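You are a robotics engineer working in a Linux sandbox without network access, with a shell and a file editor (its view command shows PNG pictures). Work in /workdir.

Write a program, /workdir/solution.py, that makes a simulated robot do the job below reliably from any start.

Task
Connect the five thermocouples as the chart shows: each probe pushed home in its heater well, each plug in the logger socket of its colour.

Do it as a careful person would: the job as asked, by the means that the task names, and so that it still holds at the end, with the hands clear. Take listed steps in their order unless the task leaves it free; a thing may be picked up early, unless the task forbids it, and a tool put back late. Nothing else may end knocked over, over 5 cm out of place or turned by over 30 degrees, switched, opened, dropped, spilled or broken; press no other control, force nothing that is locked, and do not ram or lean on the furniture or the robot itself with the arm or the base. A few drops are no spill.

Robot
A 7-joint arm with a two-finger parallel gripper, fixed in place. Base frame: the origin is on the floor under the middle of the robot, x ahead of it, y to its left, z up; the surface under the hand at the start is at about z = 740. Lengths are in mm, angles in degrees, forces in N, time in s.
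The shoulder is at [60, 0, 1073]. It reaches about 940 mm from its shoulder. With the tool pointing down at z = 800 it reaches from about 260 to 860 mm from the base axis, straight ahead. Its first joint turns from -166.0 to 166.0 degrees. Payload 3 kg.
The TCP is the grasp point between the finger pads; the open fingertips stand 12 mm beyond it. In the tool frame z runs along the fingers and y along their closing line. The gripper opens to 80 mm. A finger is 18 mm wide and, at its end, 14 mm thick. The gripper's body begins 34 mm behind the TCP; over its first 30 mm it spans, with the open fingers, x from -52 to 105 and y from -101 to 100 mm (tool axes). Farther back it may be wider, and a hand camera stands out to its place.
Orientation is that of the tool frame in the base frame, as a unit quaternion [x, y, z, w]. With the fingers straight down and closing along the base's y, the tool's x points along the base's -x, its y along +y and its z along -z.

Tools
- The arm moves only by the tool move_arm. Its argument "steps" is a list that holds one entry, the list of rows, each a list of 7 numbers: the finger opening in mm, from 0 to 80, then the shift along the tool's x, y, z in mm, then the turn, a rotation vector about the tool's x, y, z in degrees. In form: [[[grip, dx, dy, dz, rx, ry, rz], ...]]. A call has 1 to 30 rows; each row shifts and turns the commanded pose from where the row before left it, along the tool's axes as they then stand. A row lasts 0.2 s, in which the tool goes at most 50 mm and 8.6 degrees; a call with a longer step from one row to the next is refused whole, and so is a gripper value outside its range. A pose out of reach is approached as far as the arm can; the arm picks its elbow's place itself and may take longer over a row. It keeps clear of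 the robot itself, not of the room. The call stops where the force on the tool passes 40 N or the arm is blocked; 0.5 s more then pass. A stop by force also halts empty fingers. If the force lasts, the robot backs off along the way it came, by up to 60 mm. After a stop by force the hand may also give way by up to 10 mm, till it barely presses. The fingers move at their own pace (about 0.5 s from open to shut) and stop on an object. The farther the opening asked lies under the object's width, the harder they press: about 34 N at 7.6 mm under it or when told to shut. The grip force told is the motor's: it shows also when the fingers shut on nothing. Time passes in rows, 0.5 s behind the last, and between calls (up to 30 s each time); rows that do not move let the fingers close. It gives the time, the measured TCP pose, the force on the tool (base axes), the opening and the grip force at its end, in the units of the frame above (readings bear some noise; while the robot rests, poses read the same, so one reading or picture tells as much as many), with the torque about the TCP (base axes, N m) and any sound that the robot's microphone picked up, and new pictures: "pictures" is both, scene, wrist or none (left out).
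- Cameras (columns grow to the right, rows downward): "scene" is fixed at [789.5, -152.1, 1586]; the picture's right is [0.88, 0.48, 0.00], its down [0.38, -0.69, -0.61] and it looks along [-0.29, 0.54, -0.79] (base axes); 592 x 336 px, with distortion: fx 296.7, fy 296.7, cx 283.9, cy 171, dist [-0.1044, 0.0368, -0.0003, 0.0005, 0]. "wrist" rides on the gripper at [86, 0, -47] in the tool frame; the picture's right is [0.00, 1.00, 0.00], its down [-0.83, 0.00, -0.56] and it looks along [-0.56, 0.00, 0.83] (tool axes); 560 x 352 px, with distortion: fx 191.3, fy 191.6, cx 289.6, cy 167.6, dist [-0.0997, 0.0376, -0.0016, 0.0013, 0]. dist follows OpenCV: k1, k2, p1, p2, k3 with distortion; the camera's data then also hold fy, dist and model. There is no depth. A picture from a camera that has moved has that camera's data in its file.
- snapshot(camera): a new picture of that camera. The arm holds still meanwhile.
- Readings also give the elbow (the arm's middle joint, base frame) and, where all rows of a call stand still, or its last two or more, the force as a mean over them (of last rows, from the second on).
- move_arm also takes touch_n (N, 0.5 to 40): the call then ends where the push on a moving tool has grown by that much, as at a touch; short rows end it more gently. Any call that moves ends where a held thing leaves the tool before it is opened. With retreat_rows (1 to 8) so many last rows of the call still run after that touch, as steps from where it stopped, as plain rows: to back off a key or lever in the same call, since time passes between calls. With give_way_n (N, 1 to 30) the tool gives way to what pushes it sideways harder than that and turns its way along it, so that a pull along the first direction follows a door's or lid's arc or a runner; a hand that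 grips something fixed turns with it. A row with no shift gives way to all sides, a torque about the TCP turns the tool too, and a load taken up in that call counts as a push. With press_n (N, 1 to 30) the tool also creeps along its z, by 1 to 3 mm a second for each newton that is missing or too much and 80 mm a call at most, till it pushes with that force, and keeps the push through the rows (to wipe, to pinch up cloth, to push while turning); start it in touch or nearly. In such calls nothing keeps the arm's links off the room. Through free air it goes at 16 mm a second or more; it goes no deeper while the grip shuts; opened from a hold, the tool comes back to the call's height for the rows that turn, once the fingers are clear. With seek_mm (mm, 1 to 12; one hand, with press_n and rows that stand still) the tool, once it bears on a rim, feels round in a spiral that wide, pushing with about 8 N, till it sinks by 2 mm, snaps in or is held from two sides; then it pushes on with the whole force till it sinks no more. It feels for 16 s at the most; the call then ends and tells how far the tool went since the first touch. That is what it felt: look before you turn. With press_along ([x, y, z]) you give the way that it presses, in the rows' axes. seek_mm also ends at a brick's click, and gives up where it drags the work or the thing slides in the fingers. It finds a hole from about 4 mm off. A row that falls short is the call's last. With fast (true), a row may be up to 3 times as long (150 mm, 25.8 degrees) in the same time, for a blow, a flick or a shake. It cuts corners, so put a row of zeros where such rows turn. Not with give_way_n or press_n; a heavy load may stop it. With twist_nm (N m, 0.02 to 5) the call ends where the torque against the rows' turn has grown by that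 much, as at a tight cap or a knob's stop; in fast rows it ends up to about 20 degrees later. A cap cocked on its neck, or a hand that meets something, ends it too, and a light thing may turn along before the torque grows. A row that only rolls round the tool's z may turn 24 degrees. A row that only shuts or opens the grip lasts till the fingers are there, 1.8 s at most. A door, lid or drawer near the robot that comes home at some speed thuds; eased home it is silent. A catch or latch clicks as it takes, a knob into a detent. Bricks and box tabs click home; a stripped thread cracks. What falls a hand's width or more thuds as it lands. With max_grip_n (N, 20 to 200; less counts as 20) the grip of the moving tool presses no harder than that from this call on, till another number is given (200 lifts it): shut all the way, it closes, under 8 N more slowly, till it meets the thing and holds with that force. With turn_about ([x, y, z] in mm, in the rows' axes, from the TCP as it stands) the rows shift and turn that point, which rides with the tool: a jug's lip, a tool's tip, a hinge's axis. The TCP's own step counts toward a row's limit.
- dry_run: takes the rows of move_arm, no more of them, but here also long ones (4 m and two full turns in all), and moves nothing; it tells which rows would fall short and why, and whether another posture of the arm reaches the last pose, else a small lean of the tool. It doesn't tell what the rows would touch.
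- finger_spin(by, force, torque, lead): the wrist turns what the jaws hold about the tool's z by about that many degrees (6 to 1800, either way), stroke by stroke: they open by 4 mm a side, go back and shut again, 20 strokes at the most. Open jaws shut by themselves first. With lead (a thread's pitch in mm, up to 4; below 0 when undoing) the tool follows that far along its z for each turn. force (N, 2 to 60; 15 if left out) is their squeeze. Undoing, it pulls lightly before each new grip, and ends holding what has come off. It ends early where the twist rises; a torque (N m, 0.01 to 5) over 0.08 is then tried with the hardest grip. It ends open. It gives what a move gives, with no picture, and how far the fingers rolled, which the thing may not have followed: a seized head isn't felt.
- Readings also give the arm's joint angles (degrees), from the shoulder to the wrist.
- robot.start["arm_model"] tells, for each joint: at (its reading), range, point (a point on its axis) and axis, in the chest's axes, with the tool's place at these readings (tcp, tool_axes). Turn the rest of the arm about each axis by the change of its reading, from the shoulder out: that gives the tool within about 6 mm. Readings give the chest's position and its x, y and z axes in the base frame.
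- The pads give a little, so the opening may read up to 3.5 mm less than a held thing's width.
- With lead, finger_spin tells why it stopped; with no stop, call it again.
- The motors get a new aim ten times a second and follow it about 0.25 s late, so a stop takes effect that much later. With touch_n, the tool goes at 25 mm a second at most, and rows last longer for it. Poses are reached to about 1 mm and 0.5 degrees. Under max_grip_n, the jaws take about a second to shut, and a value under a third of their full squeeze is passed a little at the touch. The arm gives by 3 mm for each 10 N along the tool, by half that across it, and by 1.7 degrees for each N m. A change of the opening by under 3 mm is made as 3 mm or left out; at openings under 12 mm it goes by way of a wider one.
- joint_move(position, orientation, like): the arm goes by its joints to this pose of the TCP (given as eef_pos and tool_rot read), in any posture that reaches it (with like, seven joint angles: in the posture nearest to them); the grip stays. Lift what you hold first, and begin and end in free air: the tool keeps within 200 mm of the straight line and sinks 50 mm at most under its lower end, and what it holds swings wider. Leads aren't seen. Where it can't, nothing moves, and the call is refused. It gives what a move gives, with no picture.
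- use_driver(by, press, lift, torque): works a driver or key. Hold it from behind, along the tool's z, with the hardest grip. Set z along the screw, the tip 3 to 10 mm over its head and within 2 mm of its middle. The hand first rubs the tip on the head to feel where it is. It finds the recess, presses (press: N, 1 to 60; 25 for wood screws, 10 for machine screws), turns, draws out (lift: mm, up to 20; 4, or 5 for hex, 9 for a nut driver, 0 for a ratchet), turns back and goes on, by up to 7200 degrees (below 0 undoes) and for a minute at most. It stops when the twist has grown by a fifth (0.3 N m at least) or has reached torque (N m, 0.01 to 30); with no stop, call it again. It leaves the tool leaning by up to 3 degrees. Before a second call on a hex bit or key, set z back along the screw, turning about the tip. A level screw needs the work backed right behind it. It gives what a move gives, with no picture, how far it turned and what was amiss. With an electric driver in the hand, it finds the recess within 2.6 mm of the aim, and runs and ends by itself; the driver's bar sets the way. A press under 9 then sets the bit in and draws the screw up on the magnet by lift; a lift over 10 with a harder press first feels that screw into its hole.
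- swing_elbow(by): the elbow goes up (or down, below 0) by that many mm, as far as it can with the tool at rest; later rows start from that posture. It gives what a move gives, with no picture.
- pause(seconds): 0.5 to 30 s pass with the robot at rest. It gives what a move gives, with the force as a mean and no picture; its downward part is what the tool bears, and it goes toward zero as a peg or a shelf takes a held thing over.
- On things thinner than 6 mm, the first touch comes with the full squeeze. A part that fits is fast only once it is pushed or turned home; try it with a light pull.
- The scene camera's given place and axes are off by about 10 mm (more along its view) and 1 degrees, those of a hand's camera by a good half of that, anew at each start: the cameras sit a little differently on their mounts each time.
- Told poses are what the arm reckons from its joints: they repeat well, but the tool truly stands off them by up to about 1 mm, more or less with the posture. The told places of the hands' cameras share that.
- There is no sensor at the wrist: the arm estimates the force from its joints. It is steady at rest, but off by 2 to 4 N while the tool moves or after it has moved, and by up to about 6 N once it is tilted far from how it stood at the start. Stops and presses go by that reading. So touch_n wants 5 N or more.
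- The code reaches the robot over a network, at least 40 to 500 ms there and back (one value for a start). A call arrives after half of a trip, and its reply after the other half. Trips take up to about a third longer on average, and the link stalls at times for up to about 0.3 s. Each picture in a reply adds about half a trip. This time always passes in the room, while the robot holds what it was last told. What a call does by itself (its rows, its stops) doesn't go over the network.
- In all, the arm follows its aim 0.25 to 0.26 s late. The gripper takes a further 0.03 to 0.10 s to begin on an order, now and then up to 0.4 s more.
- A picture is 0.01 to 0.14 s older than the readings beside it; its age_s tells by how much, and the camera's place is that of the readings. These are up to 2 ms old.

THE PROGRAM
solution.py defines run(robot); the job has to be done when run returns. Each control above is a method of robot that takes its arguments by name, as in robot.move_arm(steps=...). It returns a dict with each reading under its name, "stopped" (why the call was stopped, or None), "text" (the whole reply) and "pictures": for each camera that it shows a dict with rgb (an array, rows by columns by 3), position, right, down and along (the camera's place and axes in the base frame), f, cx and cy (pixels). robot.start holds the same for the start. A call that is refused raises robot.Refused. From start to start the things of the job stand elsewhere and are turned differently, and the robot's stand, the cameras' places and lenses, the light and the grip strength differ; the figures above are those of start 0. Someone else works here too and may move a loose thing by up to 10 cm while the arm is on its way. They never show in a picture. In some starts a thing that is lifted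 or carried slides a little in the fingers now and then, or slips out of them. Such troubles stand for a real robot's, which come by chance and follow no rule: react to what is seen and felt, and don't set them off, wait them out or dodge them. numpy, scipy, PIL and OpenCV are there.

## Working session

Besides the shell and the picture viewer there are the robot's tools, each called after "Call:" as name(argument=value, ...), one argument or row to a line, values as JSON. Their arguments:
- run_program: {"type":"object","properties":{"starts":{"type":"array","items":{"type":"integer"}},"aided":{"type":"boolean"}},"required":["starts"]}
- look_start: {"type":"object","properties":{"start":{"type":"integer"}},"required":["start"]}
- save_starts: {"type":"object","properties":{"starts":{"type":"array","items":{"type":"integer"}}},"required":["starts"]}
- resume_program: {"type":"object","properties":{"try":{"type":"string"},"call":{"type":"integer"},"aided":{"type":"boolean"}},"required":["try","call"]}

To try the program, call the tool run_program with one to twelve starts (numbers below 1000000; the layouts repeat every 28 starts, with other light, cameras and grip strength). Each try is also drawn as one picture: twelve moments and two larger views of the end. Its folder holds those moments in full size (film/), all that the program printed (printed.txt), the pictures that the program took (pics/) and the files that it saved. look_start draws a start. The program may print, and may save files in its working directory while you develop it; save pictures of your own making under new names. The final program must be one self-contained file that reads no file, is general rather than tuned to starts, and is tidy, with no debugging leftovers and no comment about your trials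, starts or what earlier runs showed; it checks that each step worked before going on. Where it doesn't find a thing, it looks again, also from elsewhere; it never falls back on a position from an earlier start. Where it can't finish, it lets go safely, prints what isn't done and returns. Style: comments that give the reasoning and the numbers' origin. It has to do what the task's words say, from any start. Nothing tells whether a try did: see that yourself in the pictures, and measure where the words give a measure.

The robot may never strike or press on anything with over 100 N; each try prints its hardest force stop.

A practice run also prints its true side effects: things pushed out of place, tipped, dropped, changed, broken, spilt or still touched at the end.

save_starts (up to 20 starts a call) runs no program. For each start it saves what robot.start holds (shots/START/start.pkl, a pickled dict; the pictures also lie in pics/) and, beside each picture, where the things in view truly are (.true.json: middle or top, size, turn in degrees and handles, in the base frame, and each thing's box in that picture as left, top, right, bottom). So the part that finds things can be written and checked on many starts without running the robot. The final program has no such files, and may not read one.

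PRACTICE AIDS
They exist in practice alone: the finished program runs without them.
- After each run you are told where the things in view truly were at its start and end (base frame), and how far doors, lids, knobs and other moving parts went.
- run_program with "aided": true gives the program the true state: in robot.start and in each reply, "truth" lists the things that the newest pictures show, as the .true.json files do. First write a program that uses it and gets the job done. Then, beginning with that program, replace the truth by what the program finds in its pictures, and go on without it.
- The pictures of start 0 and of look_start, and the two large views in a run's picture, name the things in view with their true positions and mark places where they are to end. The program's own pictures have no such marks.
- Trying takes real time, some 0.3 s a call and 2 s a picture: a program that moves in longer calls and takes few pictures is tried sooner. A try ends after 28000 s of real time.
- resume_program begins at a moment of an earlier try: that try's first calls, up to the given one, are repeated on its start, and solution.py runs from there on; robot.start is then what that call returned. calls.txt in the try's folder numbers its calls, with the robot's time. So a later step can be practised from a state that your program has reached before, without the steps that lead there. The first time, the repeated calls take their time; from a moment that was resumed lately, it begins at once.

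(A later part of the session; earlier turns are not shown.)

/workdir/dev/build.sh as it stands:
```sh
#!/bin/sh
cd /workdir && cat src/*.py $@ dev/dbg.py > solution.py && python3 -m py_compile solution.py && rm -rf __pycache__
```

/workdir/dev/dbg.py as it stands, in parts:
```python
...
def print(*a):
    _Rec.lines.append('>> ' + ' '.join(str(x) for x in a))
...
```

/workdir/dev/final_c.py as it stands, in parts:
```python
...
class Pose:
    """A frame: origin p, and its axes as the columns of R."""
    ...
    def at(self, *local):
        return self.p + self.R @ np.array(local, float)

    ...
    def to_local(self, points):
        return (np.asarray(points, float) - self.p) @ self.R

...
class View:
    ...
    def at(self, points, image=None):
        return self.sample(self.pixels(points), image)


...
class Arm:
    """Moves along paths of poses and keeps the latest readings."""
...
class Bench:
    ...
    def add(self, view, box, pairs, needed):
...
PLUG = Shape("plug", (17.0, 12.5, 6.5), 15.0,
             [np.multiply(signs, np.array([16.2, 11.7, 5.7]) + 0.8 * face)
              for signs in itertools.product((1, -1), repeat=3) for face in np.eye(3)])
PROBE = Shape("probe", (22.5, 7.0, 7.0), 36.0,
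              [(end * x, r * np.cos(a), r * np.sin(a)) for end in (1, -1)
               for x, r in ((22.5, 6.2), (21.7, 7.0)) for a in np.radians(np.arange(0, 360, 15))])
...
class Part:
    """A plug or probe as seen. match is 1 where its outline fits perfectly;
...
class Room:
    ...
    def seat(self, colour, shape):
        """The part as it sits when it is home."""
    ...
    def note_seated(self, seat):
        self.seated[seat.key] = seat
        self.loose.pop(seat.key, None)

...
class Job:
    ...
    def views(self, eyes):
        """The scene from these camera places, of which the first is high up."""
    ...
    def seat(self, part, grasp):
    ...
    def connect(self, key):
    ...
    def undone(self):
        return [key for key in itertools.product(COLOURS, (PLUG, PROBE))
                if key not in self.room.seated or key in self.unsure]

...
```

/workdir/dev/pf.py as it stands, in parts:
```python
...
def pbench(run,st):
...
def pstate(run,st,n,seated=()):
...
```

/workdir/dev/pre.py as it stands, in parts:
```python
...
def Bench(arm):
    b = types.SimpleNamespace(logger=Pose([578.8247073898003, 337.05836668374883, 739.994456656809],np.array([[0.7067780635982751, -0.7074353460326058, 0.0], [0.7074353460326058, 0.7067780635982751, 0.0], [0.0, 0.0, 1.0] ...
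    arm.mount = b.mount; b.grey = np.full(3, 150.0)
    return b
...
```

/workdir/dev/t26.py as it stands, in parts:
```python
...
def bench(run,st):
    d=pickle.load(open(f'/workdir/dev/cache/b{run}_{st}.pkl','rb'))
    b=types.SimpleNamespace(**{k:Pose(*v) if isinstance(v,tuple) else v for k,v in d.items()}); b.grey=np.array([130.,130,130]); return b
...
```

View /workdir/v/a.png

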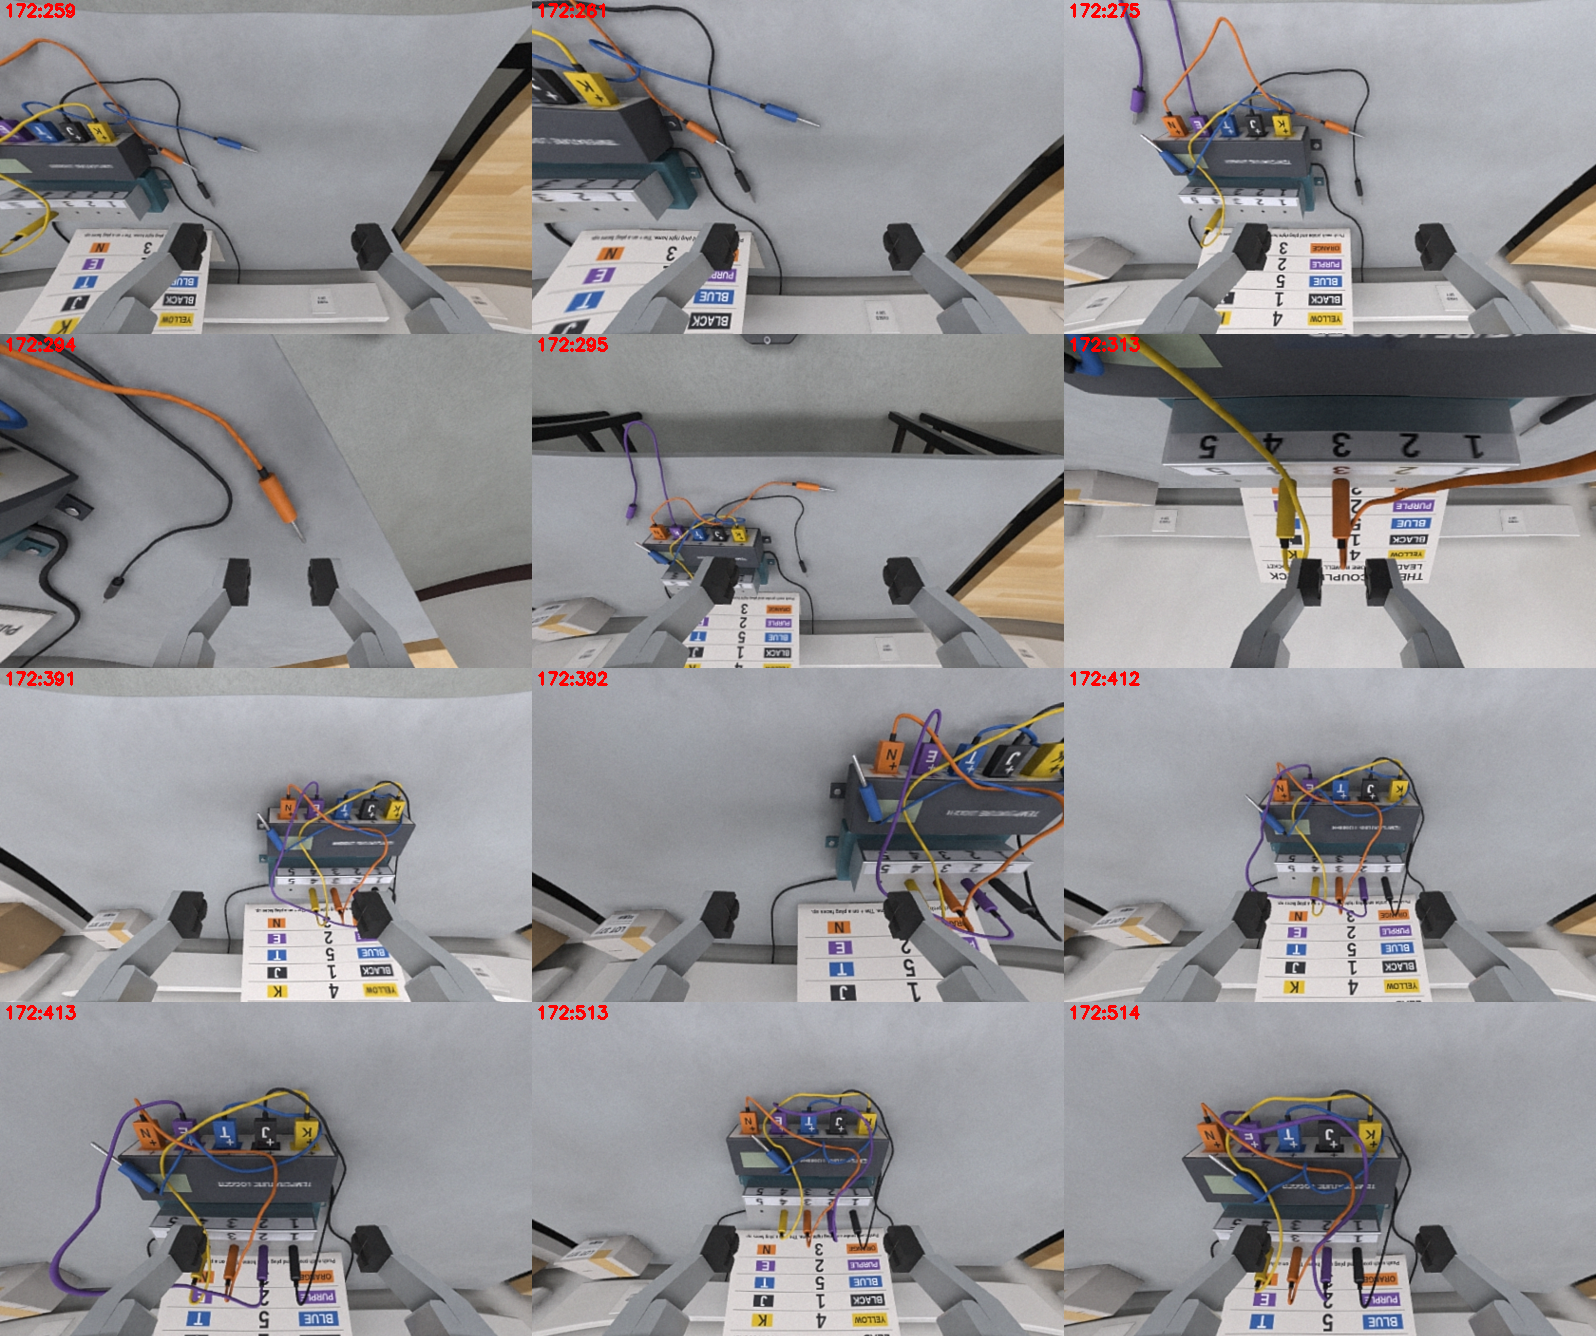

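```bash
cd /workdir; cat src/40_leads.py
```

```text
# ---------------------------------------------------------------- the leads

class Shape:
    """The coloured body of a plug or probe. Its frame lies in its middle,
    with x toward the metal nose (pins or tip) and the cable at the other end."""

    def __init__(self, name, half, nose, outline):
        self.name, self.half, self.nose = name, np.array(half), nose
        self.corners = np.array(outline, float)


RELIEF, RELIEF_RADIUS, PIN_RADIUS = 8.0, 3.5, 2.0
CABLE_RADIUS, CABLE_LENGTH = 1.75, 400.0
# Sizes from hand-camera pictures; the edges are rounded by about a millimetre.
PLUG = Shape("plug", (17.0, 12.5, 6.5), 15.0,
             [np.multiply(signs, np.array([16.2, 11.7, 5.7]) + 0.8 * face)
              for signs in itertools.product((1, -1), repeat=3) for face in np.eye(3)])
PROBE = Shape("probe", (22.5, 7.0, 7.0), 36.0,
              [(end * x, r * np.cos(a), r * np.sin(a)) for end in (1, -1)
               for x, r in ((22.5, 6.2), (21.7, 7.0)) for a in np.radians(np.arange(0, 360, 15))])

# The top of a plug bears a + and the thermocouple type that goes with its
# colour: (white or dark ink, strokes), in mm with the pins pointing up.
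PLUS = [[(-9, -8), (-1, -8)], [(-5, -12), (-5, -4)]]
LETTERS = {"black": (1, [[(-1, -1), (3, -1), (3, 8), (0, 10), (-4, 8)]]),
           "orange": (-1, [[(-4, 10), (-4, 0), (4, 10), (4, 0)]]),
           "yellow": (-1, [[(-4, -1), (-4, 10)], [(3, -1), (-2, 4), (4, 10)]]),
           "blue": (1, [[(-4, -1), (4, -1)], [(0, -1), (0, 10)]]),
           "purple": (1, [[(4, -1), (-4, -1), (-4, 10), (4, 10)], [(-4, 4.5), (3, 4.5)]])}
FREE_ENOUGH = 200.0
TRACE_STEP = 5.0


class Part:
    """A plug or probe as seen. match is 1 where its outline fits perfectly;
    free is the length from its nose on that no other lead lies on."""

    def __init__(self, colour, shape, pose, match=0.0):
        self.colour, self.shape, self.pose, self.match = colour, shape, pose, match
        self.free = FREE_ENOUGH

    @property
    def key(self):
        return self.colour, self.shape

    @property
    def covered(self):
        """A cable across a plug would ride along on it; off a probe's tip it slides."""
        return self.shape is PLUG and self.free < PLUG.nose + 2 * PLUG.half[0]

    @property
    def tilt(self):
        return angle_between(self.pose.z, UP)

    @property
    def tail(self):
        return self.pose.at(-self.shape.half[0] - RELIEF, 0, 0)

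    def reversed(self):
        return Part(self.colour, self.shape, self.pose @ upright(np.zeros(3), 180), self.match)

    def box(self, cable=0.0):
        return Box(self.pose, -self.shape.half - [RELIEF + cable, 0, 0], self.shape.half)

    def nose_box(self):
        """The metal and the gap under it; it is some 4 mm a side narrower than the body."""
        (x, y, z), nose = self.shape.half, self.shape.nose
        return Box(self.pose, (x, 4 - y, -z), (x + nose, y - 4, PIN_RADIUS))


class Sight:
    """One hand-camera view, sorted into how much each pixel looks like each
    lead (0 to 1; NaN where the view cannot tell)."""

    def __init__(self, view, bench):
        self.view = view
        rows, columns = view.rgb.shape[:2]
        pixels = np.dstack(np.meshgrid(np.arange(columns), np.arange(rows))).astype(float)
        flat = (pixels - view.centre) / view.focal
        for _ in range(6):
            flat += 0.8 * (pixels - view.distorted(flat)) / view.focal
        eye, rays = view.pose.p, np.dstack([flat, np.ones((rows, columns))]) @ view.pose.R.T

        def shows(box, margin):
            return np.isfinite(box.depth(eye, rays, margin))

        on = {name: shows(box, 2.0) for name, box in fixtures(bench).items()}
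        inner = view.opening / 2
        hand = shows(Box(view.tool, (-30, -104, -100), (20, 104, -34)), 1.0)
        for side in (1, -1):
            hand |= shows(Box(view.tool, (-10, side * inner, -9), (10, side * (inner + 14), 12)), 1.0)
            hand |= shows(Box(view.tool, (-10, side * (inner + 4), -34), (10, side * (inner + 27), -6)), 1.0)
        ground = bench.logger.to_local(
            eye + rays * ((eye[2] - TABLE_Z) / np.maximum(-rays[..., 2:], 1e-3)))
        near = (ground[..., 0] < 380) & (np.abs(ground[..., 1]) < 640)
        table = near & (ground[..., 0] > TABLE_EDGE) & ~hand & ~np.any(list(on.values()), 0)

        # The grey top gives the white balance and, smoothed, the local light.
        if table.mean() > 0.08:
            bench.grey = np.median(view.rgb[table], 0)
        rgb = view.rgb / bench.grey
        hue, chroma = hue_and_chroma(rgb)
        grey, strength = rgb.mean(-1), chroma / (rgb.max(-1) + 0.15)
        bare = np.float32(table & (strength < 0.1) & (grey > 0.6))
        light = ((cv2.GaussianBlur(grey * bare, (0, 0), 14) + 1e-3)
                 / (cv2.GaussianBlur(bare, (0, 0), 14) + 1e-3))
        self.rgb = rgb
        # Black has a third of the top's brightness; shadows keep over three quarters.
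        self.looks = {name: np.clip((strength - 0.07) / (SATURATIONS[name] - 0.07), 0, 1)
                      * np.clip((HUE_RANGES[name] - np.abs(wrap(hue - middle))) / 4 + 0.5, 0, 1)
                      for name, middle in HUES.items()}
        self.looks["black"] = (np.clip((0.82 - grey / light) / 0.38, 0, 1)
                               * np.clip((0.3 - strength) / 0.12, 0, 1))
        for name, image in self.looks.items():
            y = (2 - bench.socket_of[name]) * SOCKET_PITCH
            patch = Box(bench.logger, (0, y - 18, SOCKET_HEIGHT - 11), (0, y + 18, SOCKET_HEIGHT + 11))
            hidden = ~table if name == "black" else (on["chart"] & ~on["heater"]) | shows(patch, 1.5)
            image[hidden | hand] = np.nan
            self.looks[name] = np.float32(image)

    def sample(self, colour, pixels):
        rows, columns = self.rgb.shape[:2]
        inside = ((pixels >= 0) & (pixels <= [columns - 1, rows - 1])).all(-1)
        return np.where(inside, self.view.sample(pixels, self.looks[colour]), np.nan)

    def outline(self, shape, pose):
        """Points on the body's outline (in its frame), their pixels and normals."""
        corners = self.view.pixels(pose.to_world(shape.corners))
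        ring = cv2.convexHull(np.float32(corners), returnPoints=False).ravel()
        ring = np.r_[ring, ring[0]]
        sides = np.diff(corners[ring], axis=0)
        lengths = np.linalg.norm(sides, axis=1) + 1e-6
        around = np.r_[0, np.cumsum(lengths)]
        stations = (np.arange(64) + 0.5) / 64 * around[-1]
        points = np.stack([np.interp(stations, around, c) for c in shape.corners[ring].T], 1)
        side = np.searchsorted(around, stations) - 1
        normals = sides[side, ::-1] * [1, -1] / lengths[side, None]
        return points, self.view.pixels(pose.to_world(points)), normals

    def edges(self, part, reach):
        """Where the part's colour ends, within reach pixels of its outline:
        the outline's points, the edge pixels, the normals and the contrasts."""
        points, pixels, normals = self.outline(part.shape, part.pose)
        offsets = np.arange(-reach - 2.5, reach + 2.6, 0.5)
        profile = self.sample(part.colour, pixels[:, None] + offsets[:, None] * normals[:, None])
        windows = np.lib.stride_tricks.sliding_window_view(profile, 11, axis=1)
        steps = (windows * np.repeat([0.25, 0, -0.25], [4, 3, 4])).sum(-1)
        best = np.nan_to_num(steps - 0.03 * np.abs(offsets[5:-5]), nan=-9).argmax(1)
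        each = np.arange(len(best))
        falls = np.clip(-np.diff(windows[each, best], axis=1), 0, None) ** 2 + 1e-6
        shift = offsets[5 + best] + falls @ np.arange(-2.25, 2.5, 0.5) / falls.sum(1)
        known = np.isfinite(steps[:, steps.shape[1] // 2])
        return (points[known], (pixels + shift[:, None] * normals)[known], normals[known],
                np.clip(steps[each, best][known], 0, 1))

    def probe_out(self, seat):
        """How far a probe stands out of its well, by its handle seen from the
        side; None if it is not there. Its colour is sampled on the spot, as it
        may be in the hand's shadow."""
        pose, (length, radius, _) = seat.pose, PROBE.half
        xs, ys = span(-13, 13, 0.25), span(-length - PROBE.nose - 9, length + 13, 0.25)
        across = unit(np.cross(pose.x, pose.p - self.view.pose.p))
        rgb = self.view.at(grid(pose.p, across, pose.x, xs, ys), self.rgb)
        own = np.median(rgb[abs(ys + 8) < 12][:, abs(xs) < 4], (0, 1))
        unlike = np.clip(np.linalg.norm(np.log((rgb + 0.17) / (own + 0.17)), axis=-1), 0, 1)

        def rise(first, last, most):
            """How well a stretch of the handle's outline matches, and how far above its place."""
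            x, y = np.meshgrid(span(-10, 10, 0.25), span(first, last, 0.25))
            relief = (abs(x) < RELIEF_RADIUS) & (y < 0)
            body = (abs(x) < radius) & (abs(y) < length) | relief & (seat.colour == "black")
            rows = (ys >= first - most) & (ys < last + 3.5)
            score, (row, _) = best_match(unlike[rows], cv2.GaussianBlur(np.float32(~body), (0, 0), 2))
            return score, float(y.mean() - ys[rows][row])

        score, out = rise(-length - 9, length + 9, PROBE.nose)
        if out < 6:
            # The top alone tells it more finely, as a cable under the foot has the handle's colour.
            score, out = rise(-length - 4, -length + 12, 8)
            out += 1      # the rounded edge makes the top look lower than it is
        return out if score > 0.55 and own.min() < 0.55 and out > -1.8 else None


def fit_part(sights, guess, slack, reaches):
    """Moves a part till its outline lies on the edges seen. slack is how far
    the guess may be off along and about its own axes."""
    slack = np.array(slack, float)
    part, v = Part(guess.colour, guess.shape, guess.pose), np.zeros(6)

    def moved(v):
        return guess.pose @ Pose(v[:3], turn(v[3:]))

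    for reach in reaches:
        found = [(sight.view, *sight.edges(part, reach)) for sight in sights]

        def misfit(v):
            pose = moved(v)
            return np.concatenate([((view.pixels(pose.to_world(points)) - edge) * normals).sum(1)
                                   for view, points, edge, normals, _ in found])

        contrast = np.concatenate([f[-1] for f in found])
        for _ in range(3):
            errors = misfit(v)
            slopes = np.stack([(misfit(v + 0.01 * d) - errors) / 0.01 for d in np.eye(6)], 1)
            weights = contrast ** 2 / (1 + (errors / (0.25 * reach + 0.2)) ** 2)
            v = v - np.linalg.solve(slopes.T * weights @ slopes + np.diag(slack ** -2),
                                    slopes.T @ (weights * errors) + v / slack ** 2)
        part.pose = moved(v)
    contrast = np.concatenate([sight.edges(part, 0.5)[-1] for sight in sights])
    # An outline that is mostly hidden proves little.
    part.match = float(contrast.sum() / max(len(contrast), 32 * min(len(sights), 3)))
    return part


class Scene:
    """The leads as several views taken together show them."""

    def __init__(self, sights, bench):
        self.sights, self.bench = sights, bench

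    def looks(self, colour, points, unknown=0.0, beside=None):
        """How much the points look like a lead in all views that show them
        (beside a box, if one is given). One view tells no depth, so above the
        table it takes two."""
        values = np.array([s.sample(colour, s.view.pixels(points)) for s in self.sights])
        if beside is not None:
            eyes = [s.view.pose.p for s in self.sights]
            values[np.isfinite([beside.depth(eye, points - eye, 2.0) for eye in eyes])] = np.nan
        count = np.isfinite(values).sum(0)
        mean = np.nansum(np.sqrt(np.abs(values)), 0) / np.maximum(count, 1)
        return np.where(count > (points[..., 2] > TABLE_Z + 9), mean ** 2, unknown)

    def spots(self, colour, shape, height):
        """Poses of the most likely bodies lying level at this height."""
        step, logger = 2.0, self.bench.logger
        plane = grid(logger.at(0, 0, height), logger.x, logger.y,
                     span(TABLE_EDGE - 20, 330, step), span(-620, 620, step))
        seen = np.float32(self.looks(colour, plane))
        x, y = np.meshgrid(*[step * np.arange(-16, 17)] * 2)
        yaws, scores = np.arange(0, 180, 10), []
        for yaw in yaws:
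            c, s, _ = level(yaw)
            beyond = np.maximum(abs(c * x + s * y) - shape.half[0], abs(c * y - s * x) - shape.half[1])
            # The middle of a plug is left out, as its letter is printed there.
            rim, around = (beyond < -0.5) & (beyond > -7.5), (beyond > 3) & (beyond < 7)
            scores.append(cv2.filter2D(seen, -1, np.float32(rim / rim.sum() - around / around.sum())))
        scores = np.array(scores)
        for _ in range(8):
            k, row, column = np.unravel_index(scores.argmax(), scores.shape)
            if scores[k, row, column] < 0.3:
                return
            yield upright(plane[row, column], azimuth_of(logger.x) + yaws[k])
            alike = np.abs(wrap(2 * (yaws - yaws[k]))) < 90
            scores[alike[:, None, None] & (np.linalg.norm(plane - plane[row, column], axis=-1) < 18)] = 0

    def fit(self, colour, shape, pose):
        roll = 2 if shape is PLUG else 0.01
        slack = (9, 9, 6, roll, 12 if pose.p[2] > TABLE_Z + 15 else 2, 20)
        part = fit_part(self.sights, Part(colour, shape, pose), slack, (4, 3, 2, 1.5))
        # Shading biases the height by up to 2.5 mm; what is that near the table lies on it.
        flat = upright(part.pose.p * [1, 1, 0] + UP * (TABLE_Z + shape.half[2]), azimuth_of(part.pose.x))
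        if abs(part.pose.p[2] - flat.p[2]) < 3 and part.tilt < 4:
            return fit_part(self.sights, Part(colour, shape, flat), (3, 3, 0.01, 0.01, 0.01, 3), (2, 1.5))
        for _ in range(2):
            part = fit_part(self.sights, part, (4, 4, 4, 3 * roll, 20, 6), (3, 2, 1.5))
        return part

    def find(self, colour, shape):
        """The part on the table, else on top of the equipment, else None."""
        other = PROBE if shape is PLUG else PLUG
        for floor in (0.0, LOGGER_SIZE[2], WELL_HEIGHT, 20.0, 41.0):
            spots = list(self.spots(colour, shape, floor + shape.half[2]))
            fits = [self.fit(colour, shape, pose) for pose in spots]
            if shape is PLUG:
                read = [(self.imprint(way), way) for part in fits if part.match > 0.35
                        for way in (part, part.reversed())]
                read = [(score + way.match, way) for score, way in read if score > MIN_IMPRINT]
                if read:
                    return max(read, key=lambda pair: pair[0])[1]
                on_edge = Pose(UP * (shape.half[1] - shape.half[2]), turn([90, 0, 0]))
                fits += [self.fit(colour, shape, pose @ on_edge) for pose in spots]
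            for part in sorted(fits, key=self.merit, reverse=True):
                if (self.merit(part) > MIN_MATCH and part.pose.p[2] > TABLE_Z + 2
                        and part.match > self.fit(colour, other, part.pose).match):
                    return max((part, part.reversed()), key=self.tail_evidence)
        return None

    def merit(self, part):
        """A mains cord with its shadow has the outline of a black probe, but is
        not black all across: real bodies are, to 0.85, and cords to under 0.5."""
        stripes = grid(part.pose.p, part.pose.x, np.cross(UP, part.pose.x), span(-15, 15, 3), span(-5, 5, 2.5))
        solid = self.looks("black", stripes, 0.5).mean(1).min() / 0.85 if part.colour == "black" else 1
        return part.match * min(solid, 1)

    def prints(self, plug, play):
        """(score, mm toward the cable) of a plug's print in the two best views."""
        ink, letter = LETTERS[plug.colour]
        template = ink * lettering(PLUS + letter, (55, 39), 2, 4)
        ys = span(-13.5 - play, 13.5 + play, 0.5)
        face = grid(plug.pose.at(0, 0, PLUG.half[2]), -plug.pose.y, -plug.pose.x, span(-11, 11, 0.5), ys)
        found = sorted(best_match(s.view.at(face).mean(-1), template) for s in self.sights)
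        return np.mean([(score, ys[row]) for score, (row, _) in found[-2:]], 0)

    def imprint(self, plug):
        """How well a plug's upper face shows its print where it should be."""
        return float(self.prints(plug, 1.5)[0])

    def plug_out(self, seat):
        """How far a plug stands out of its socket, or None if it is not there.
        Its print tells it best, and where cables hide that, its outline does.
        Both read a millimetre short on a plug that is home."""
        score, out = self.prints(seat, 8)
        if score > 0.55:
            return float(out + 1)
        seen = fit_part(self.sights, seat, (6, 0.3, 0.3, 0.01, 0.01, 0.3), (4, 2, 1.5))
        return float((seat.pose.p - seen.pose.p) @ seat.pose.x + 1) if seen.match > 0.25 else None

    def tail_evidence(self, part):
        """The body is the same both ways; the black strain relief and the
        cable behind it mark its back end."""
        relief = part.tail + part.pose.x * np.array([[2.0], [4.0]])
        return self.looks("black", relief, 0.4).mean() + self.follow(part, 60)[1].mean()

    def follow(self, part, length):
        """Traces the cable from a part step by step, keeping the 150 best
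        smooth curves. Returns the best one and how well each point is seen."""
        step, lowest = TRACE_STEP, TABLE_Z + CABLE_RADIUS
        bends = np.radians([(a, b) for a in (-30, -16, -7, 0, 7, 16, 30) for b in (-22, -8, 0, 8, 22)])
        paths, ways = part.tail[None, None], -part.pose.x[None]
        seen, totals = np.ones((1, 1)), np.zeros(1)
        for _ in range(int(length / step)):
            left = np.cross(UP + 1e-3, ways)
            left /= np.linalg.norm(left, axis=1, keepdims=True)
            turned = (ways[:, None] + bends[:, :1] * left[:, None]
                      + bends[:, 1:] * np.cross(ways, left)[:, None]).reshape(-1, 3)
            parent = np.repeat(np.arange(len(ways)), len(bends))
            ends = paths[parent, -1]
            turned[:, 2] = np.maximum(turned[:, 2], (lowest - ends[:, 2]) / step)
            turned /= np.linalg.norm(turned, axis=1, keepdims=True)
            ends = ends + step * turned
            looks = self.looks(part.colour, ends, 0.12)
            gain = (np.sqrt(looks) - 2.0 * (1 - (turned * ways[parent]).sum(1))
                    - 0.012 * np.minimum(ends[:, 2] - lowest, 6))
            order = np.argsort(-(totals[parent] + gain))
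            cells = np.round(np.c_[ends / 1.5, turned * 4][order]) @ (41.0 ** np.arange(6))
            keep = order[np.sort(np.unique(cells, return_index=True)[1])[:150]]
            paths = np.concatenate([paths[parent[keep]], ends[keep, None]], 1)
            seen = np.c_[seen[parent[keep]], looks[keep]]
            ways, totals = turned[keep], totals[parent[keep]] + gain[keep]
        return paths[0], seen[0]

    def cable(self, part):
        """The cable from a part, up to where 40 mm of it are not seen."""
        points, seen = self.follow(part, CABLE_LENGTH - 30)
        good = np.flatnonzero(seen > 0.2)
        gaps = np.flatnonzero(np.diff(good) > 8)
        last = good[gaps[0] if len(gaps) else -1]
        return points[:last + 1], seen[:last + 1]

    def free_length(self, part):
        """The length from the nose to the first lead that lies on top: at a
        crossing the upper colour is the one seen."""
        half, nose = part.shape.half, part.shape.nose
        xs = span(half[0] + nose, -half[0] - RELIEF, 1.0)
        ridge = part.pose.p + xs[:, None] * part.pose.x + UP * np.where(abs(xs) < half[0], half[2] + 2, 4)[:, None]
        cable, _ = self.follow(part, FREE_ENOUGH - len(xs))
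        stations = span(0, len(cable) - 1, 0.2)
        line = np.r_[ridge, np.stack([np.interp(stations, np.arange(len(cable)), c) for c in cable.T], 1) + UP]
        others = {name: self.looks(name, line) for name in COLOURS if name != part.colour}
        if "black" in others:
            others["black"][:len(xs) + 3] = 0      # print, relief and shadows are dark, too
        above = np.flatnonzero(np.max(list(others.values()), 0) > self.looks(part.colour, line) + 0.3)
        return float(above[0]) if len(above) else FREE_ENOUGH
```

```bash
cd /workdir/dev; python3 - <<'E'
from pf import *
for n,seated in ((117,[('black',PLUG),('purple',PLUG)]),(138,[('black',PLUG),('purple',PLUG),('orange',PLUG)]),(158,[('black',PLUG),('purple',PLUG),('orange',PLUG)])):
    b,sc,room,here=pstate(42,172,n,seated)
    print(n)
    for k,p in room.loose.items():
        print('  ',k[0],k[1].name,b.logger.to_local(p.pose.p).round(),round(p.match,2),'free',p.free,'cov',p.covered,'tilt',round(p.tilt,1))
E
cat ../runs/034_start116/printed.txt; cat ../runs/029_start4/printed.txt | head
```

```text
117
   black probe [151. 232.   7.] 0.89 free 200.0 cov False tilt 0.0
   orange plug [ 43. 288.   6.] 0.91 free 200.0 cov False tilt 0.0
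   orange probe [ 38. 330.   7.] 0.92 free 200.0 cov False tilt 0.0
   blue plug [ 61. 381.   6.] 0.85 free 179.0 cov False tilt 0.0
   blue probe [ 52. 424.   7.] 0.91 free 200.0 cov False tilt 0.0
138
   black probe [151. 232.   7.] 0.84 free 200.0 cov False tilt 0.0
   orange probe [ 32. 296.   7.] 0.92 free 140.0 cov False tilt 0.0
   blue plug [ 50. 359.   6.] 0.89 free 134.0 cov False tilt 0.0
   blue probe [ 49. 414.   7.] 0.91 free 200.0 cov False tilt 0.0
158
   black probe [150. 231.   7.] 0.85 free 200.0 cov False tilt 0.0
   orange probe [ 62. 230.   7.] 0.93 free 157.0 cov False tilt 0.0
   blue plug [ 99. 302.   6.] 0.9 free 200.0 cov False tilt 0.0
   blue probe [ 44. 397.   7.] 0.91 free 200.0 cov False tilt 0.0
orange probe: the fingers did not get all the way down
orange probe: it does not go in
All five thermocouples are connected.
>> All five thermocouples are connected. real 2478
```

```bash
cd /workdir/runs; for r in 029 030 031 032 033 034 035 036 037 038 040 042; do for d in ${r}_start*; do [ -f $d/printed.txt ] || continue; s=${d#*start}; printf "%s L%d: slipPlug=%s slipProbe=%s  %s\n" $d $((s%28)) $(grep -c 'plug:.*left the tool' $d/printed.txt) $(grep -c 'probe:.*left the tool' $d/printed.txt) "$(grep -E 'Not home|Giving|Nothing' $d/printed.txt | head -1 | cut -c1-70)"; done; done | awk '!(/slipPlug=0 slipProbe=0  $/)' ; ls -d 0{29,3[0-8],40,42}_start* | wc -l
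```

```text
029_start1 L1: slipPlug=0 slipProbe=0  >> Not home: orange probe real 2675
029_start12 L12: slipPlug=0 slipProbe=0  >> Not home: orange probe real 2975
029_start18 L18: slipPlug=0 slipProbe=0  >> Not home: purple probe real 3110
029_start7 L7: slipPlug=0 slipProbe=0  >> Not home: orange probe real 4480
033_start9 L9: slipPlug=0 slipProbe=0  >> Not home: blue plug real 3090
034_start107 L23: slipPlug=0 slipProbe=1  
034_start108 L24: slipPlug=0 slipProbe=1  Not home: black probe
034_start114 L2: slipPlug=0 slipProbe=0  Not home: yellow plug, yellow probe
037_start119 L7: slipPlug=0 slipProbe=0  Not home: black probe
037_start127 L15: slipPlug=0 slipProbe=0  Not home: purple plug, purple probe
037_start128 L16: slipPlug=0 slipProbe=1  
038_start127 L15: slipPlug=0 slipProbe=0  >> Not home: purple plug, purple probe real 1593
038_start519 L15: slipPlug=0 slipProbe=0  >> Not home: purple plug, purple probe real 1356
042_start172 L4: slipPlug=0 slipProbe=0  Not home: blue probe
042_start177 L9: slipPlug=1 slipProbe=0  
042_start180 L12: slipPlug=1 slipProbe=1  
042_start182 L14: slipPlug=0 slipProbe=1  
75
```

```bash
cd /workdir/dev; cat mkres.py; cat dbg.py | head -80; cat sm.sh; sed -n 255,275p ../runs/042_start172/calls.txt
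```

```text
from off import *
L,b=bench_of(int(sys.argv[1]),int(sys.argv[2]))
s=', '.join('%s=%s'%(k,'Pose(%r,np.array(%r))'%(v.p.tolist(),v.R.tolist()) if isinstance(v,Pose) else repr({a:int(c) for a,c in v.items()})) for k,v in vars(b).items())
open('pre.py','w').write('\n\nimport types\ndef Bench(arm):\n    b = types.SimpleNamespace(%s)\n    arm.mount = b.mount; b.grey = np.full(3, 150.0)\n    return b\n'%s)


# ---- development wrapper: records every call
import pickle as _pk, time as _tm, traceback as _tb
class _Rec:
    def __init__(s, robot):
        s._r = robot; s.start = robot.start; s.Refused = robot.Refused; s.log = [('start', {}, robot.start)]; s.t0 = _tm.time()
    def __getattr__(s, name):
        f = getattr(s._r, name)
        def call(**kw):
            t = _tm.time(); rep = f(**kw); s.log.append((name, kw, rep)); n = len(s.log) - 1
            o = {k: v for k, v in kw.items() if k != 'steps' and v != 'none'}
            if name == 'dry_run': s.lines.append('%d dry %s' % (n, rep['text'][:150]))
            elif 'eef_pos' in rep:
                s.lines.append('%d %s n=%d %s t=%.1f real=%.0f p=%s F=%s w=%.1f q=%s %s %s' % (n, name, len(kw.get('steps', [[]])[0]), o, rep['clock'], _tm.time() - s.t0, rep['eef_pos'], rep['wrist_force'], rep['gripper_width'], [int(q) for q in rep['joint angles']], rep.get('heard') or '', (rep['stopped'] or '')[:70]))
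            return rep
        return call
    lines = []
_print = print
def print(*a):
    _Rec.lines.append('>> ' + ' '.join(str(x) for x in a))
debug = print
PICTURES, SPARE = "both", "none"
def truly(arm, part, held=False):
    """offset of the true part from this one, in its axes"""
    T = [t for t in (arm.reply.get('truth') or []) if part.shape.name in t['name']]
    if not T: return ''
    if held: part = Part(part.colour, part.shape, arm.pose @ part.pose)
    mid = part.pose.at((part.shape.nose - RELIEF) / 2, 0, 0)
    t = min(T, key=lambda t: np.linalg.norm(t['centre'] - mid))
    return 'T%s y%s t%s' % (((t['centre'] - mid) @ part.pose.R).round().astype(int), t.get('yaw'), t.get('tilt'))
_run = run
def run(robot):
    rec = _Rec(robot)
    try:
        _run(rec)
    except Exception:
        _Rec.lines.append(_tb.format_exc()); _print('CRASH', _tb.format_exc()[-300:])
    finally:
        for _, _, rep in rec.log:
            for p in (rep.get('pictures') or {}).values():
                if 'rgb' in p: p['png'] = cv2.imencode('.png', p.pop('rgb'))[1]
        _pk.dump(rec.log, open('log.pkl', 'wb'))
        open('trace.txt', 'w').write('\n'.join(_Rec.lines) + '\n')
        _print((['']+[l for l in _Rec.lines if l.startswith('>>')])[-1][:200], 'real %.0f' % (_tm.time() - rec.t0))
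#!/bin/sh
# short summary of a run: only steps and troubles
for d in /workdir/runs/$1*; do [ -n "$2" ] && [ "${d##*_start}" != "$2" ] && continue; printf "\n--- ${d##*/}"; awk '/^[0-9]+ /{n=$1} /^>>/{ if ($2=="entered") e++; else if ($2=="==") {sub(/ y[-0-9.]* t90/,""); sub(/ free 200.0/,""); printf "\n%d %s", n, substr($0,7,100)} else if ($2=="pushed") {printf " | e%d %s", e, ($NF=="snap")?"snap":"NOSNAP"; e=0} else if ($2=="out") printf " out %s",$3; else if ($2!="held" && $2!="hover" && $2!="outward" && $2!="inspect" && !($2=="well" && $5=="0")) printf " | %d %s", n, substr($0,4,90)}' $d/trace.txt | sed 's/  */ /g; s/\. / /g; s/\.\]/]/g; s/\[ /[/g; s/ T\[-*[012] -*[012] -*[012]\]//; s/\.0 / /g'; done; echo
255 794.6 s move_arm
256 799.1 s dry_run
257 803.8 s move_arm
258 804.9 s move_arm
259 807.5 s move_arm
260 809.5 s move_arm
261 810.6 s move_arm
262 812.7 s move_arm
263 826.5 s move_arm
264 831.7 s move_arm
265 838.0 s move_arm
266 839.2 s move_arm
267 843.7 s move_arm
268 848.5 s move_arm
269 849.6 s move_arm
270 851.7 s move_arm
271 855.2 s move_arm
272 857.6 s move_arm
273 859.8 s move_arm
274 863.4 s dry_run
275 863.6 s dry_run
```

```bash
cd /workdir/runs/042_start172; cat pics/258_wrist.json | head -c 600; echo; awk '$4!="dry_run"{n++; if (n==138||n==158||n==175||n==258||n==261||n==264||n==271||n==272||n==274||n==390) print n, $0}' calls.txt; grep -c dry_run calls.txt; wc -l calls.txt; cat /workdir/dev/pre.py | tail -30 | cut -c1-200; cat /workdir/src/20_arm.py
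```

```text
{"position": [530.5, 372.4, 867.0], "right": [-0.7113, 0.7029, -0.0037], "down": [0.128, 0.1348, 0.9826], "along": [0.6912, 0.6984, -0.1859], "f": 191.3, "cx": 289.6, "cy": 167.6, "fy": 191.6, "dist": [-0.0997, 0.0376, -0.0016, 0.0013, 0], "model": "radial", "age_s": 0.033}
138 167 517.8 s move_arm
158 192 598.1 s move_arm
175 210 649.7 s move_arm
258 306 952.6 s move_arm
261 309 960.8 s move_arm
264 317 972.6 s move_arm
271 324 987.4 s move_arm
272 325 990.4 s move_arm
274 327 995.0 s move_arm
84
467 calls.txt


import types
def Bench(arm):
    b = types.SimpleNamespace(logger=Pose([578.8247073898003, 337.05836668374883, 739.994456656809],np.array([[0.7067780635982751, -0.7074353460326058, 0.0], [0.7074353460326058, 0.7067780635982751, 0
    arm.mount = b.mount; b.grey = np.full(3, 150.0)
    return b
def run(robot):
    job = Job(Arm(robot))
    key = ("purple", PROBE)
    for k in itertools.product(COLOURS, (PLUG, PROBE)):
        if k != key: job.room.note_seated(job.room.seat(*k))
    job.room.loose[key] = Part(*key, Pose(job.bench.logger.at(60, -280, 7), job.bench.logger.R))
    job.connect(key)
    job.connect(key)
    print(job.undone())
# ---------------------------------------------------------------- the arm

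def along_path(start, path, step, swing):
    """(pose, heading) from start on, at most step mm and swing degrees apart.
    A stop is a Pose, or (Pose, heading) to say which way round to turn."""
    first, heading = start
    for stop in path:
        goal, wound = stop if isinstance(stop, tuple) else (stop, heading)
        (_, lean0), (facing, lean1) = heading_and_lean(first.R), heading_and_lean(goal.R)
        change = wound + wrap(facing - wound) - heading
        # The 1.15 covers the coupling of lean and heading.
        angle = 1.15 * np.hypot(change, np.linalg.norm(lean1 - lean0))
        count = int(np.ceil(max(np.linalg.norm(goal.p - first.p) / step, angle / swing) - 1e-6))
        for t in np.arange(1, count + 1) / max(count, 1):
            yield (Pose(first.p + t * (goal.p - first.p),
                        turn(lean0 + t * (lean1 - lean0)) @ tool_axes(heading + t * change)),
                   heading + t * change)
        first, heading = goal, heading + change


class Arm:
    """Moves along paths of poses and keeps the latest readings."""

    def __init__(self, robot):
        self.robot = robot
        self.mount = Pose(np.zeros(3), np.eye(3))
        self.grip = float(np.clip(robot.start["gripper_width"], 0, 80))
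        self.heading = 0.0
        self.heard = set()
        self.take(robot.start)
        # The last joint reads 0 when the camera looks away from the shoulder.
        turned = azimuth_of(self.pose.p - SHOULDER) - self.joints[6]
        self.heading = turned + wrap(self.heading - turned)

    def take(self, reply):
        self.reply = reply
        self.pose = Pose(reply["eef_pos"], Rotation.from_quat(reply["tool_rot"]).as_matrix())
        self.force = np.array(reply["wrist_force"], float)
        self.opening = float(reply["gripper_width"])
        self.joints = np.array(reply["joint angles"], float)
        # The heading is not wrapped: it tells which way round the wrist is wound.
        self.heading += wrap(heading_and_lean(self.pose.R)[0] - self.heading)
        self.heard.update(sound for sound in ("snap", "pop") if sound in str(reply.get("heard")))

    @property
    def here(self):
        return self.pose, self.heading

    @property
    def askew(self):
        """Whether the upper arm or the forearm has rolled far from the middle of its range."""
        return max(abs(self.joints[[2, 4]])) > 35

    def rows(self, path, step, swing):
        poses = [self.pose] + [pose for pose, _ in along_path(self.here, path, step, swing)]
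        steps = [a.inverse() @ b for a, b in zip(poses, poses[1:])]
        return [[float(self.grip)] + s.p.tolist() + turn_vector(s.R).tolist() for s in steps]

    def move(self, *path, step=45.0, swing=8.4, settle=0, pictures="none", **options):
        """Follows the path; returns why it was stopped, or None."""
        rows = self.rows(path, step, swing)
        rows += [[float(self.grip)] + [0.0] * 6] * max(settle, not rows)
        # 20 rows turn by under 180 degrees, so take() can follow the winding.
        size = 20 if np.abs(np.array(rows)[:, 4:]).sum() > 150 else 30
        for first in range(0, len(rows), size):
            last = first + size >= len(rows)
            try:
                self.take(self.robot.move_arm(steps=[rows[first:first + size]],
                                              pictures=pictures if last else "none", **options))
            except self.robot.Refused as refusal:
                return f"refused: {refusal}"
            if self.reply["stopped"]:
                break
        return self.reply["stopped"]

    def can_follow(self, *path):
        for coarse in (1, 2, 3, 5, 9):
            rows = self.rows(path, 50.0 * coarse, 8.4 * coarse)
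            if len(rows) <= 30:
                break
        try:
            reply = self.robot.dry_run(steps=[rows])
        except self.robot.Refused:
            return False
        return "row" not in str(reply.get("would fall short") or "")

    def repose(self, pose, heading, roll=0.0):
        """Rows let the elbow drift sideways, till the joints run into their
        limits. This goes to a pose with the elbow up and the forearm rolled
        about as asked; it needs free air. False if the arm cannot."""
        outward = azimuth_of(pose.p - SHOULDER)
        try:
            self.take(self.robot.joint_move(
                position=pose.p.tolist(), orientation=Rotation.from_matrix(pose.R).as_quat().tolist(),
                like=[outward, 15.0, 0.0, 120.0, float(roll), 40.0, float(outward - heading - roll)]))
        except self.robot.Refused:
            return False
        self.heading = heading + wrap(self.heading - heading)
        return True

    def set_grip(self, opening, **options):
        self.grip = float(opening)
        self.move(settle=1, **options)

    def look(self, *path):
        """A hand-camera view at the path's end. Two still rows let the arm
        come to rest, as a picture is older than the pose told with it."""
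        if self.move(*path, settle=2, pictures="wrist"):
            raise Trouble("the hand met something on its way to a viewpoint")
        return self.view()

    def view(self):
        picture = (self.reply.get("pictures") or {}).get("wrist")
        if picture is None:
            picture = self.robot.snapshot(camera="wrist")["pictures"]["wrist"]
        return View(picture, self.mount, self.pose, self.opening)
```

```bash
cd /workdir/dev; cat > mkres2.py <<'E'
from pf import *
b=pbench(int(sys.argv[1]),int(sys.argv[2])); d=dict(vars(b)); d.pop('grey')
s=', '.join('%s=%s'%(k,'Pose(%r,np.array(%r))'%(v.p.tolist(),v.R.tolist()) if isinstance(v,Pose) else repr({a:int(c) for a,c in v.items()})) for k,v in d.items())
open('pre.py','w').write('\n\nimport types\ndef Bench(arm):\n    b = types.SimpleNamespace(%s)\n    arm.mount = b.mount; b.grey = np.full(3, 150.0)\n    return b\n'%s)
E
python3 mkres2.py 42 172; cp pre.py pre172.py; python3 pf.py 42 172 list 20 258 | tr ' ' '\n' | grep -E '\[-1[0-9],' | tr '\n' ' '
cat >> pre.py <<'E'
def run(robot):
    job = Job(Arm(robot)); room = job.room; L = job.bench.logger
    for c in ("purple", "black", "orange", "blue", "yellow"): room.note_seated(room.seat(c, PLUG))
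    room.note_seated(room.seat("yellow", PROBE))
    for c, p in (("blue", (45, 290, 7)), ("orange", (50, 190, 7)), ("black", (150, 231, 7)), ("purple", (-100, -200, 7))):
        room.loose[c, PROBE] = Part(c, PROBE, Pose(L.at(*p), L.R))
    room.snagged.add(("blue", PROBE))
    for c in ("blue", "orange"):
        job.connect((c, PROBE))
    job.views([L.at(*eye) for eye in ((-130, 0, 310), (-110, 60, 230), (-110, -60, 230))])
    print(job.undone())
E
sh build.sh dev/pre.py; echo built
```

```text
68[-19,46,98] 135[-18,-95,97] 175[-18,-1,97] 214[-18,93,99] built
```

Call:
resume_program(
  try="042_start172",
  call=306,
  aided=true,
)

```text
start 172: the program ran to its end; ended at 1156 s after 57 calls; force stops 0; side effects: none; picture: runs/043_start172/film.png
truly, at the start (base frame, mm): yellow thermocouple lead middle [834.0, 134.0, 742.0]; thermocouple plug middle [828.0, 270.0, 746.0], turned -7.0 degrees; thermocouple probe middle [872.0, 270.0, 747.0], turned -7.0 degrees; black thermocouple lead middle [364.0, 590.0, 742.0]; thermocouple plug middle [483.0, 656.0, 746.0], turned -52.0 degrees; thermocouple probe middle [460.0, 694.0, 747.0], turned -52.0 degrees; blue thermocouple lead middle [183.0, 630.0, 743.0]; thermocouple plug middle [282.0, 723.0, 746.0], turned -41.0 degrees; thermocouple probe middle [251.0, 755.0, 747.0], turned -37.0 degrees; purple thermocouple lead middle [522.0, 159.0, 740.0]; thermocouple plug middle [624.0, 249.0, 746.0], turned -58.0 degrees; thermocouple probe middle [652.0, 215.0, 747.0], turned -58.0 degrees; orange thermocouple lead middle [211.0, 583.0, 743.0]; thermocouple plug middle [336.0, 644.0, 746.0], turned -57.0 degrees; thermocouple probe middle [311.0, 677.0, 747.0], turned -53.0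 degrees
truly, at the end (base frame, mm): yellow thermocouple lead middle [537.0, 416.0, 816.0]; thermocouple plug middle [432.0, 465.0, 776.0], turned -44.0 degrees; thermocouple probe middle [633.0, 475.0, 837.0], turned 138.0 degrees; black thermocouple lead middle [364.0, 507.0, 748.0]; thermocouple plug middle [465.0, 433.0, 776.0], turned -45.0 degrees; thermocouple probe middle [457.0, 690.0, 747.0], turned -32.0 degrees; blue thermocouple lead middle [486.0, 424.0, 794.0]; thermocouple plug middle [497.0, 400.0, 776.0], turned -47.0 degrees; thermocouple probe middle [623.0, 332.0, 807.0], turned 178.0 degrees; purple thermocouple lead middle [598.0, 398.0, 843.0]; thermocouple plug middle [531.0, 365.0, 776.0], turned -43.0 degrees; thermocouple probe middle [573.0, 534.0, 837.0], turned 134.0 degrees; orange thermocouple lead middle [534.0, 430.0, 830.0]; thermocouple plug middle [564.0, 333.0, 776.0], turned -45.0 degrees; thermocouple probe middle [603.0, 504.0, 837.0], turned -56.0 degrees; wiring chart middle [791.0, 707.0, 873.0], turned -43.0 degrees
>> [('black', <<run_path>.Shape object at 0x7f4c307e8cd0>), ('orange', <<run_path>.Shape object at 0x7f4c307e8cd0>), ('blue', <<run_path>.Shape object at 0x7f4c307e8cd0>), ('purple', <<run_path>.Shape real 346
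```

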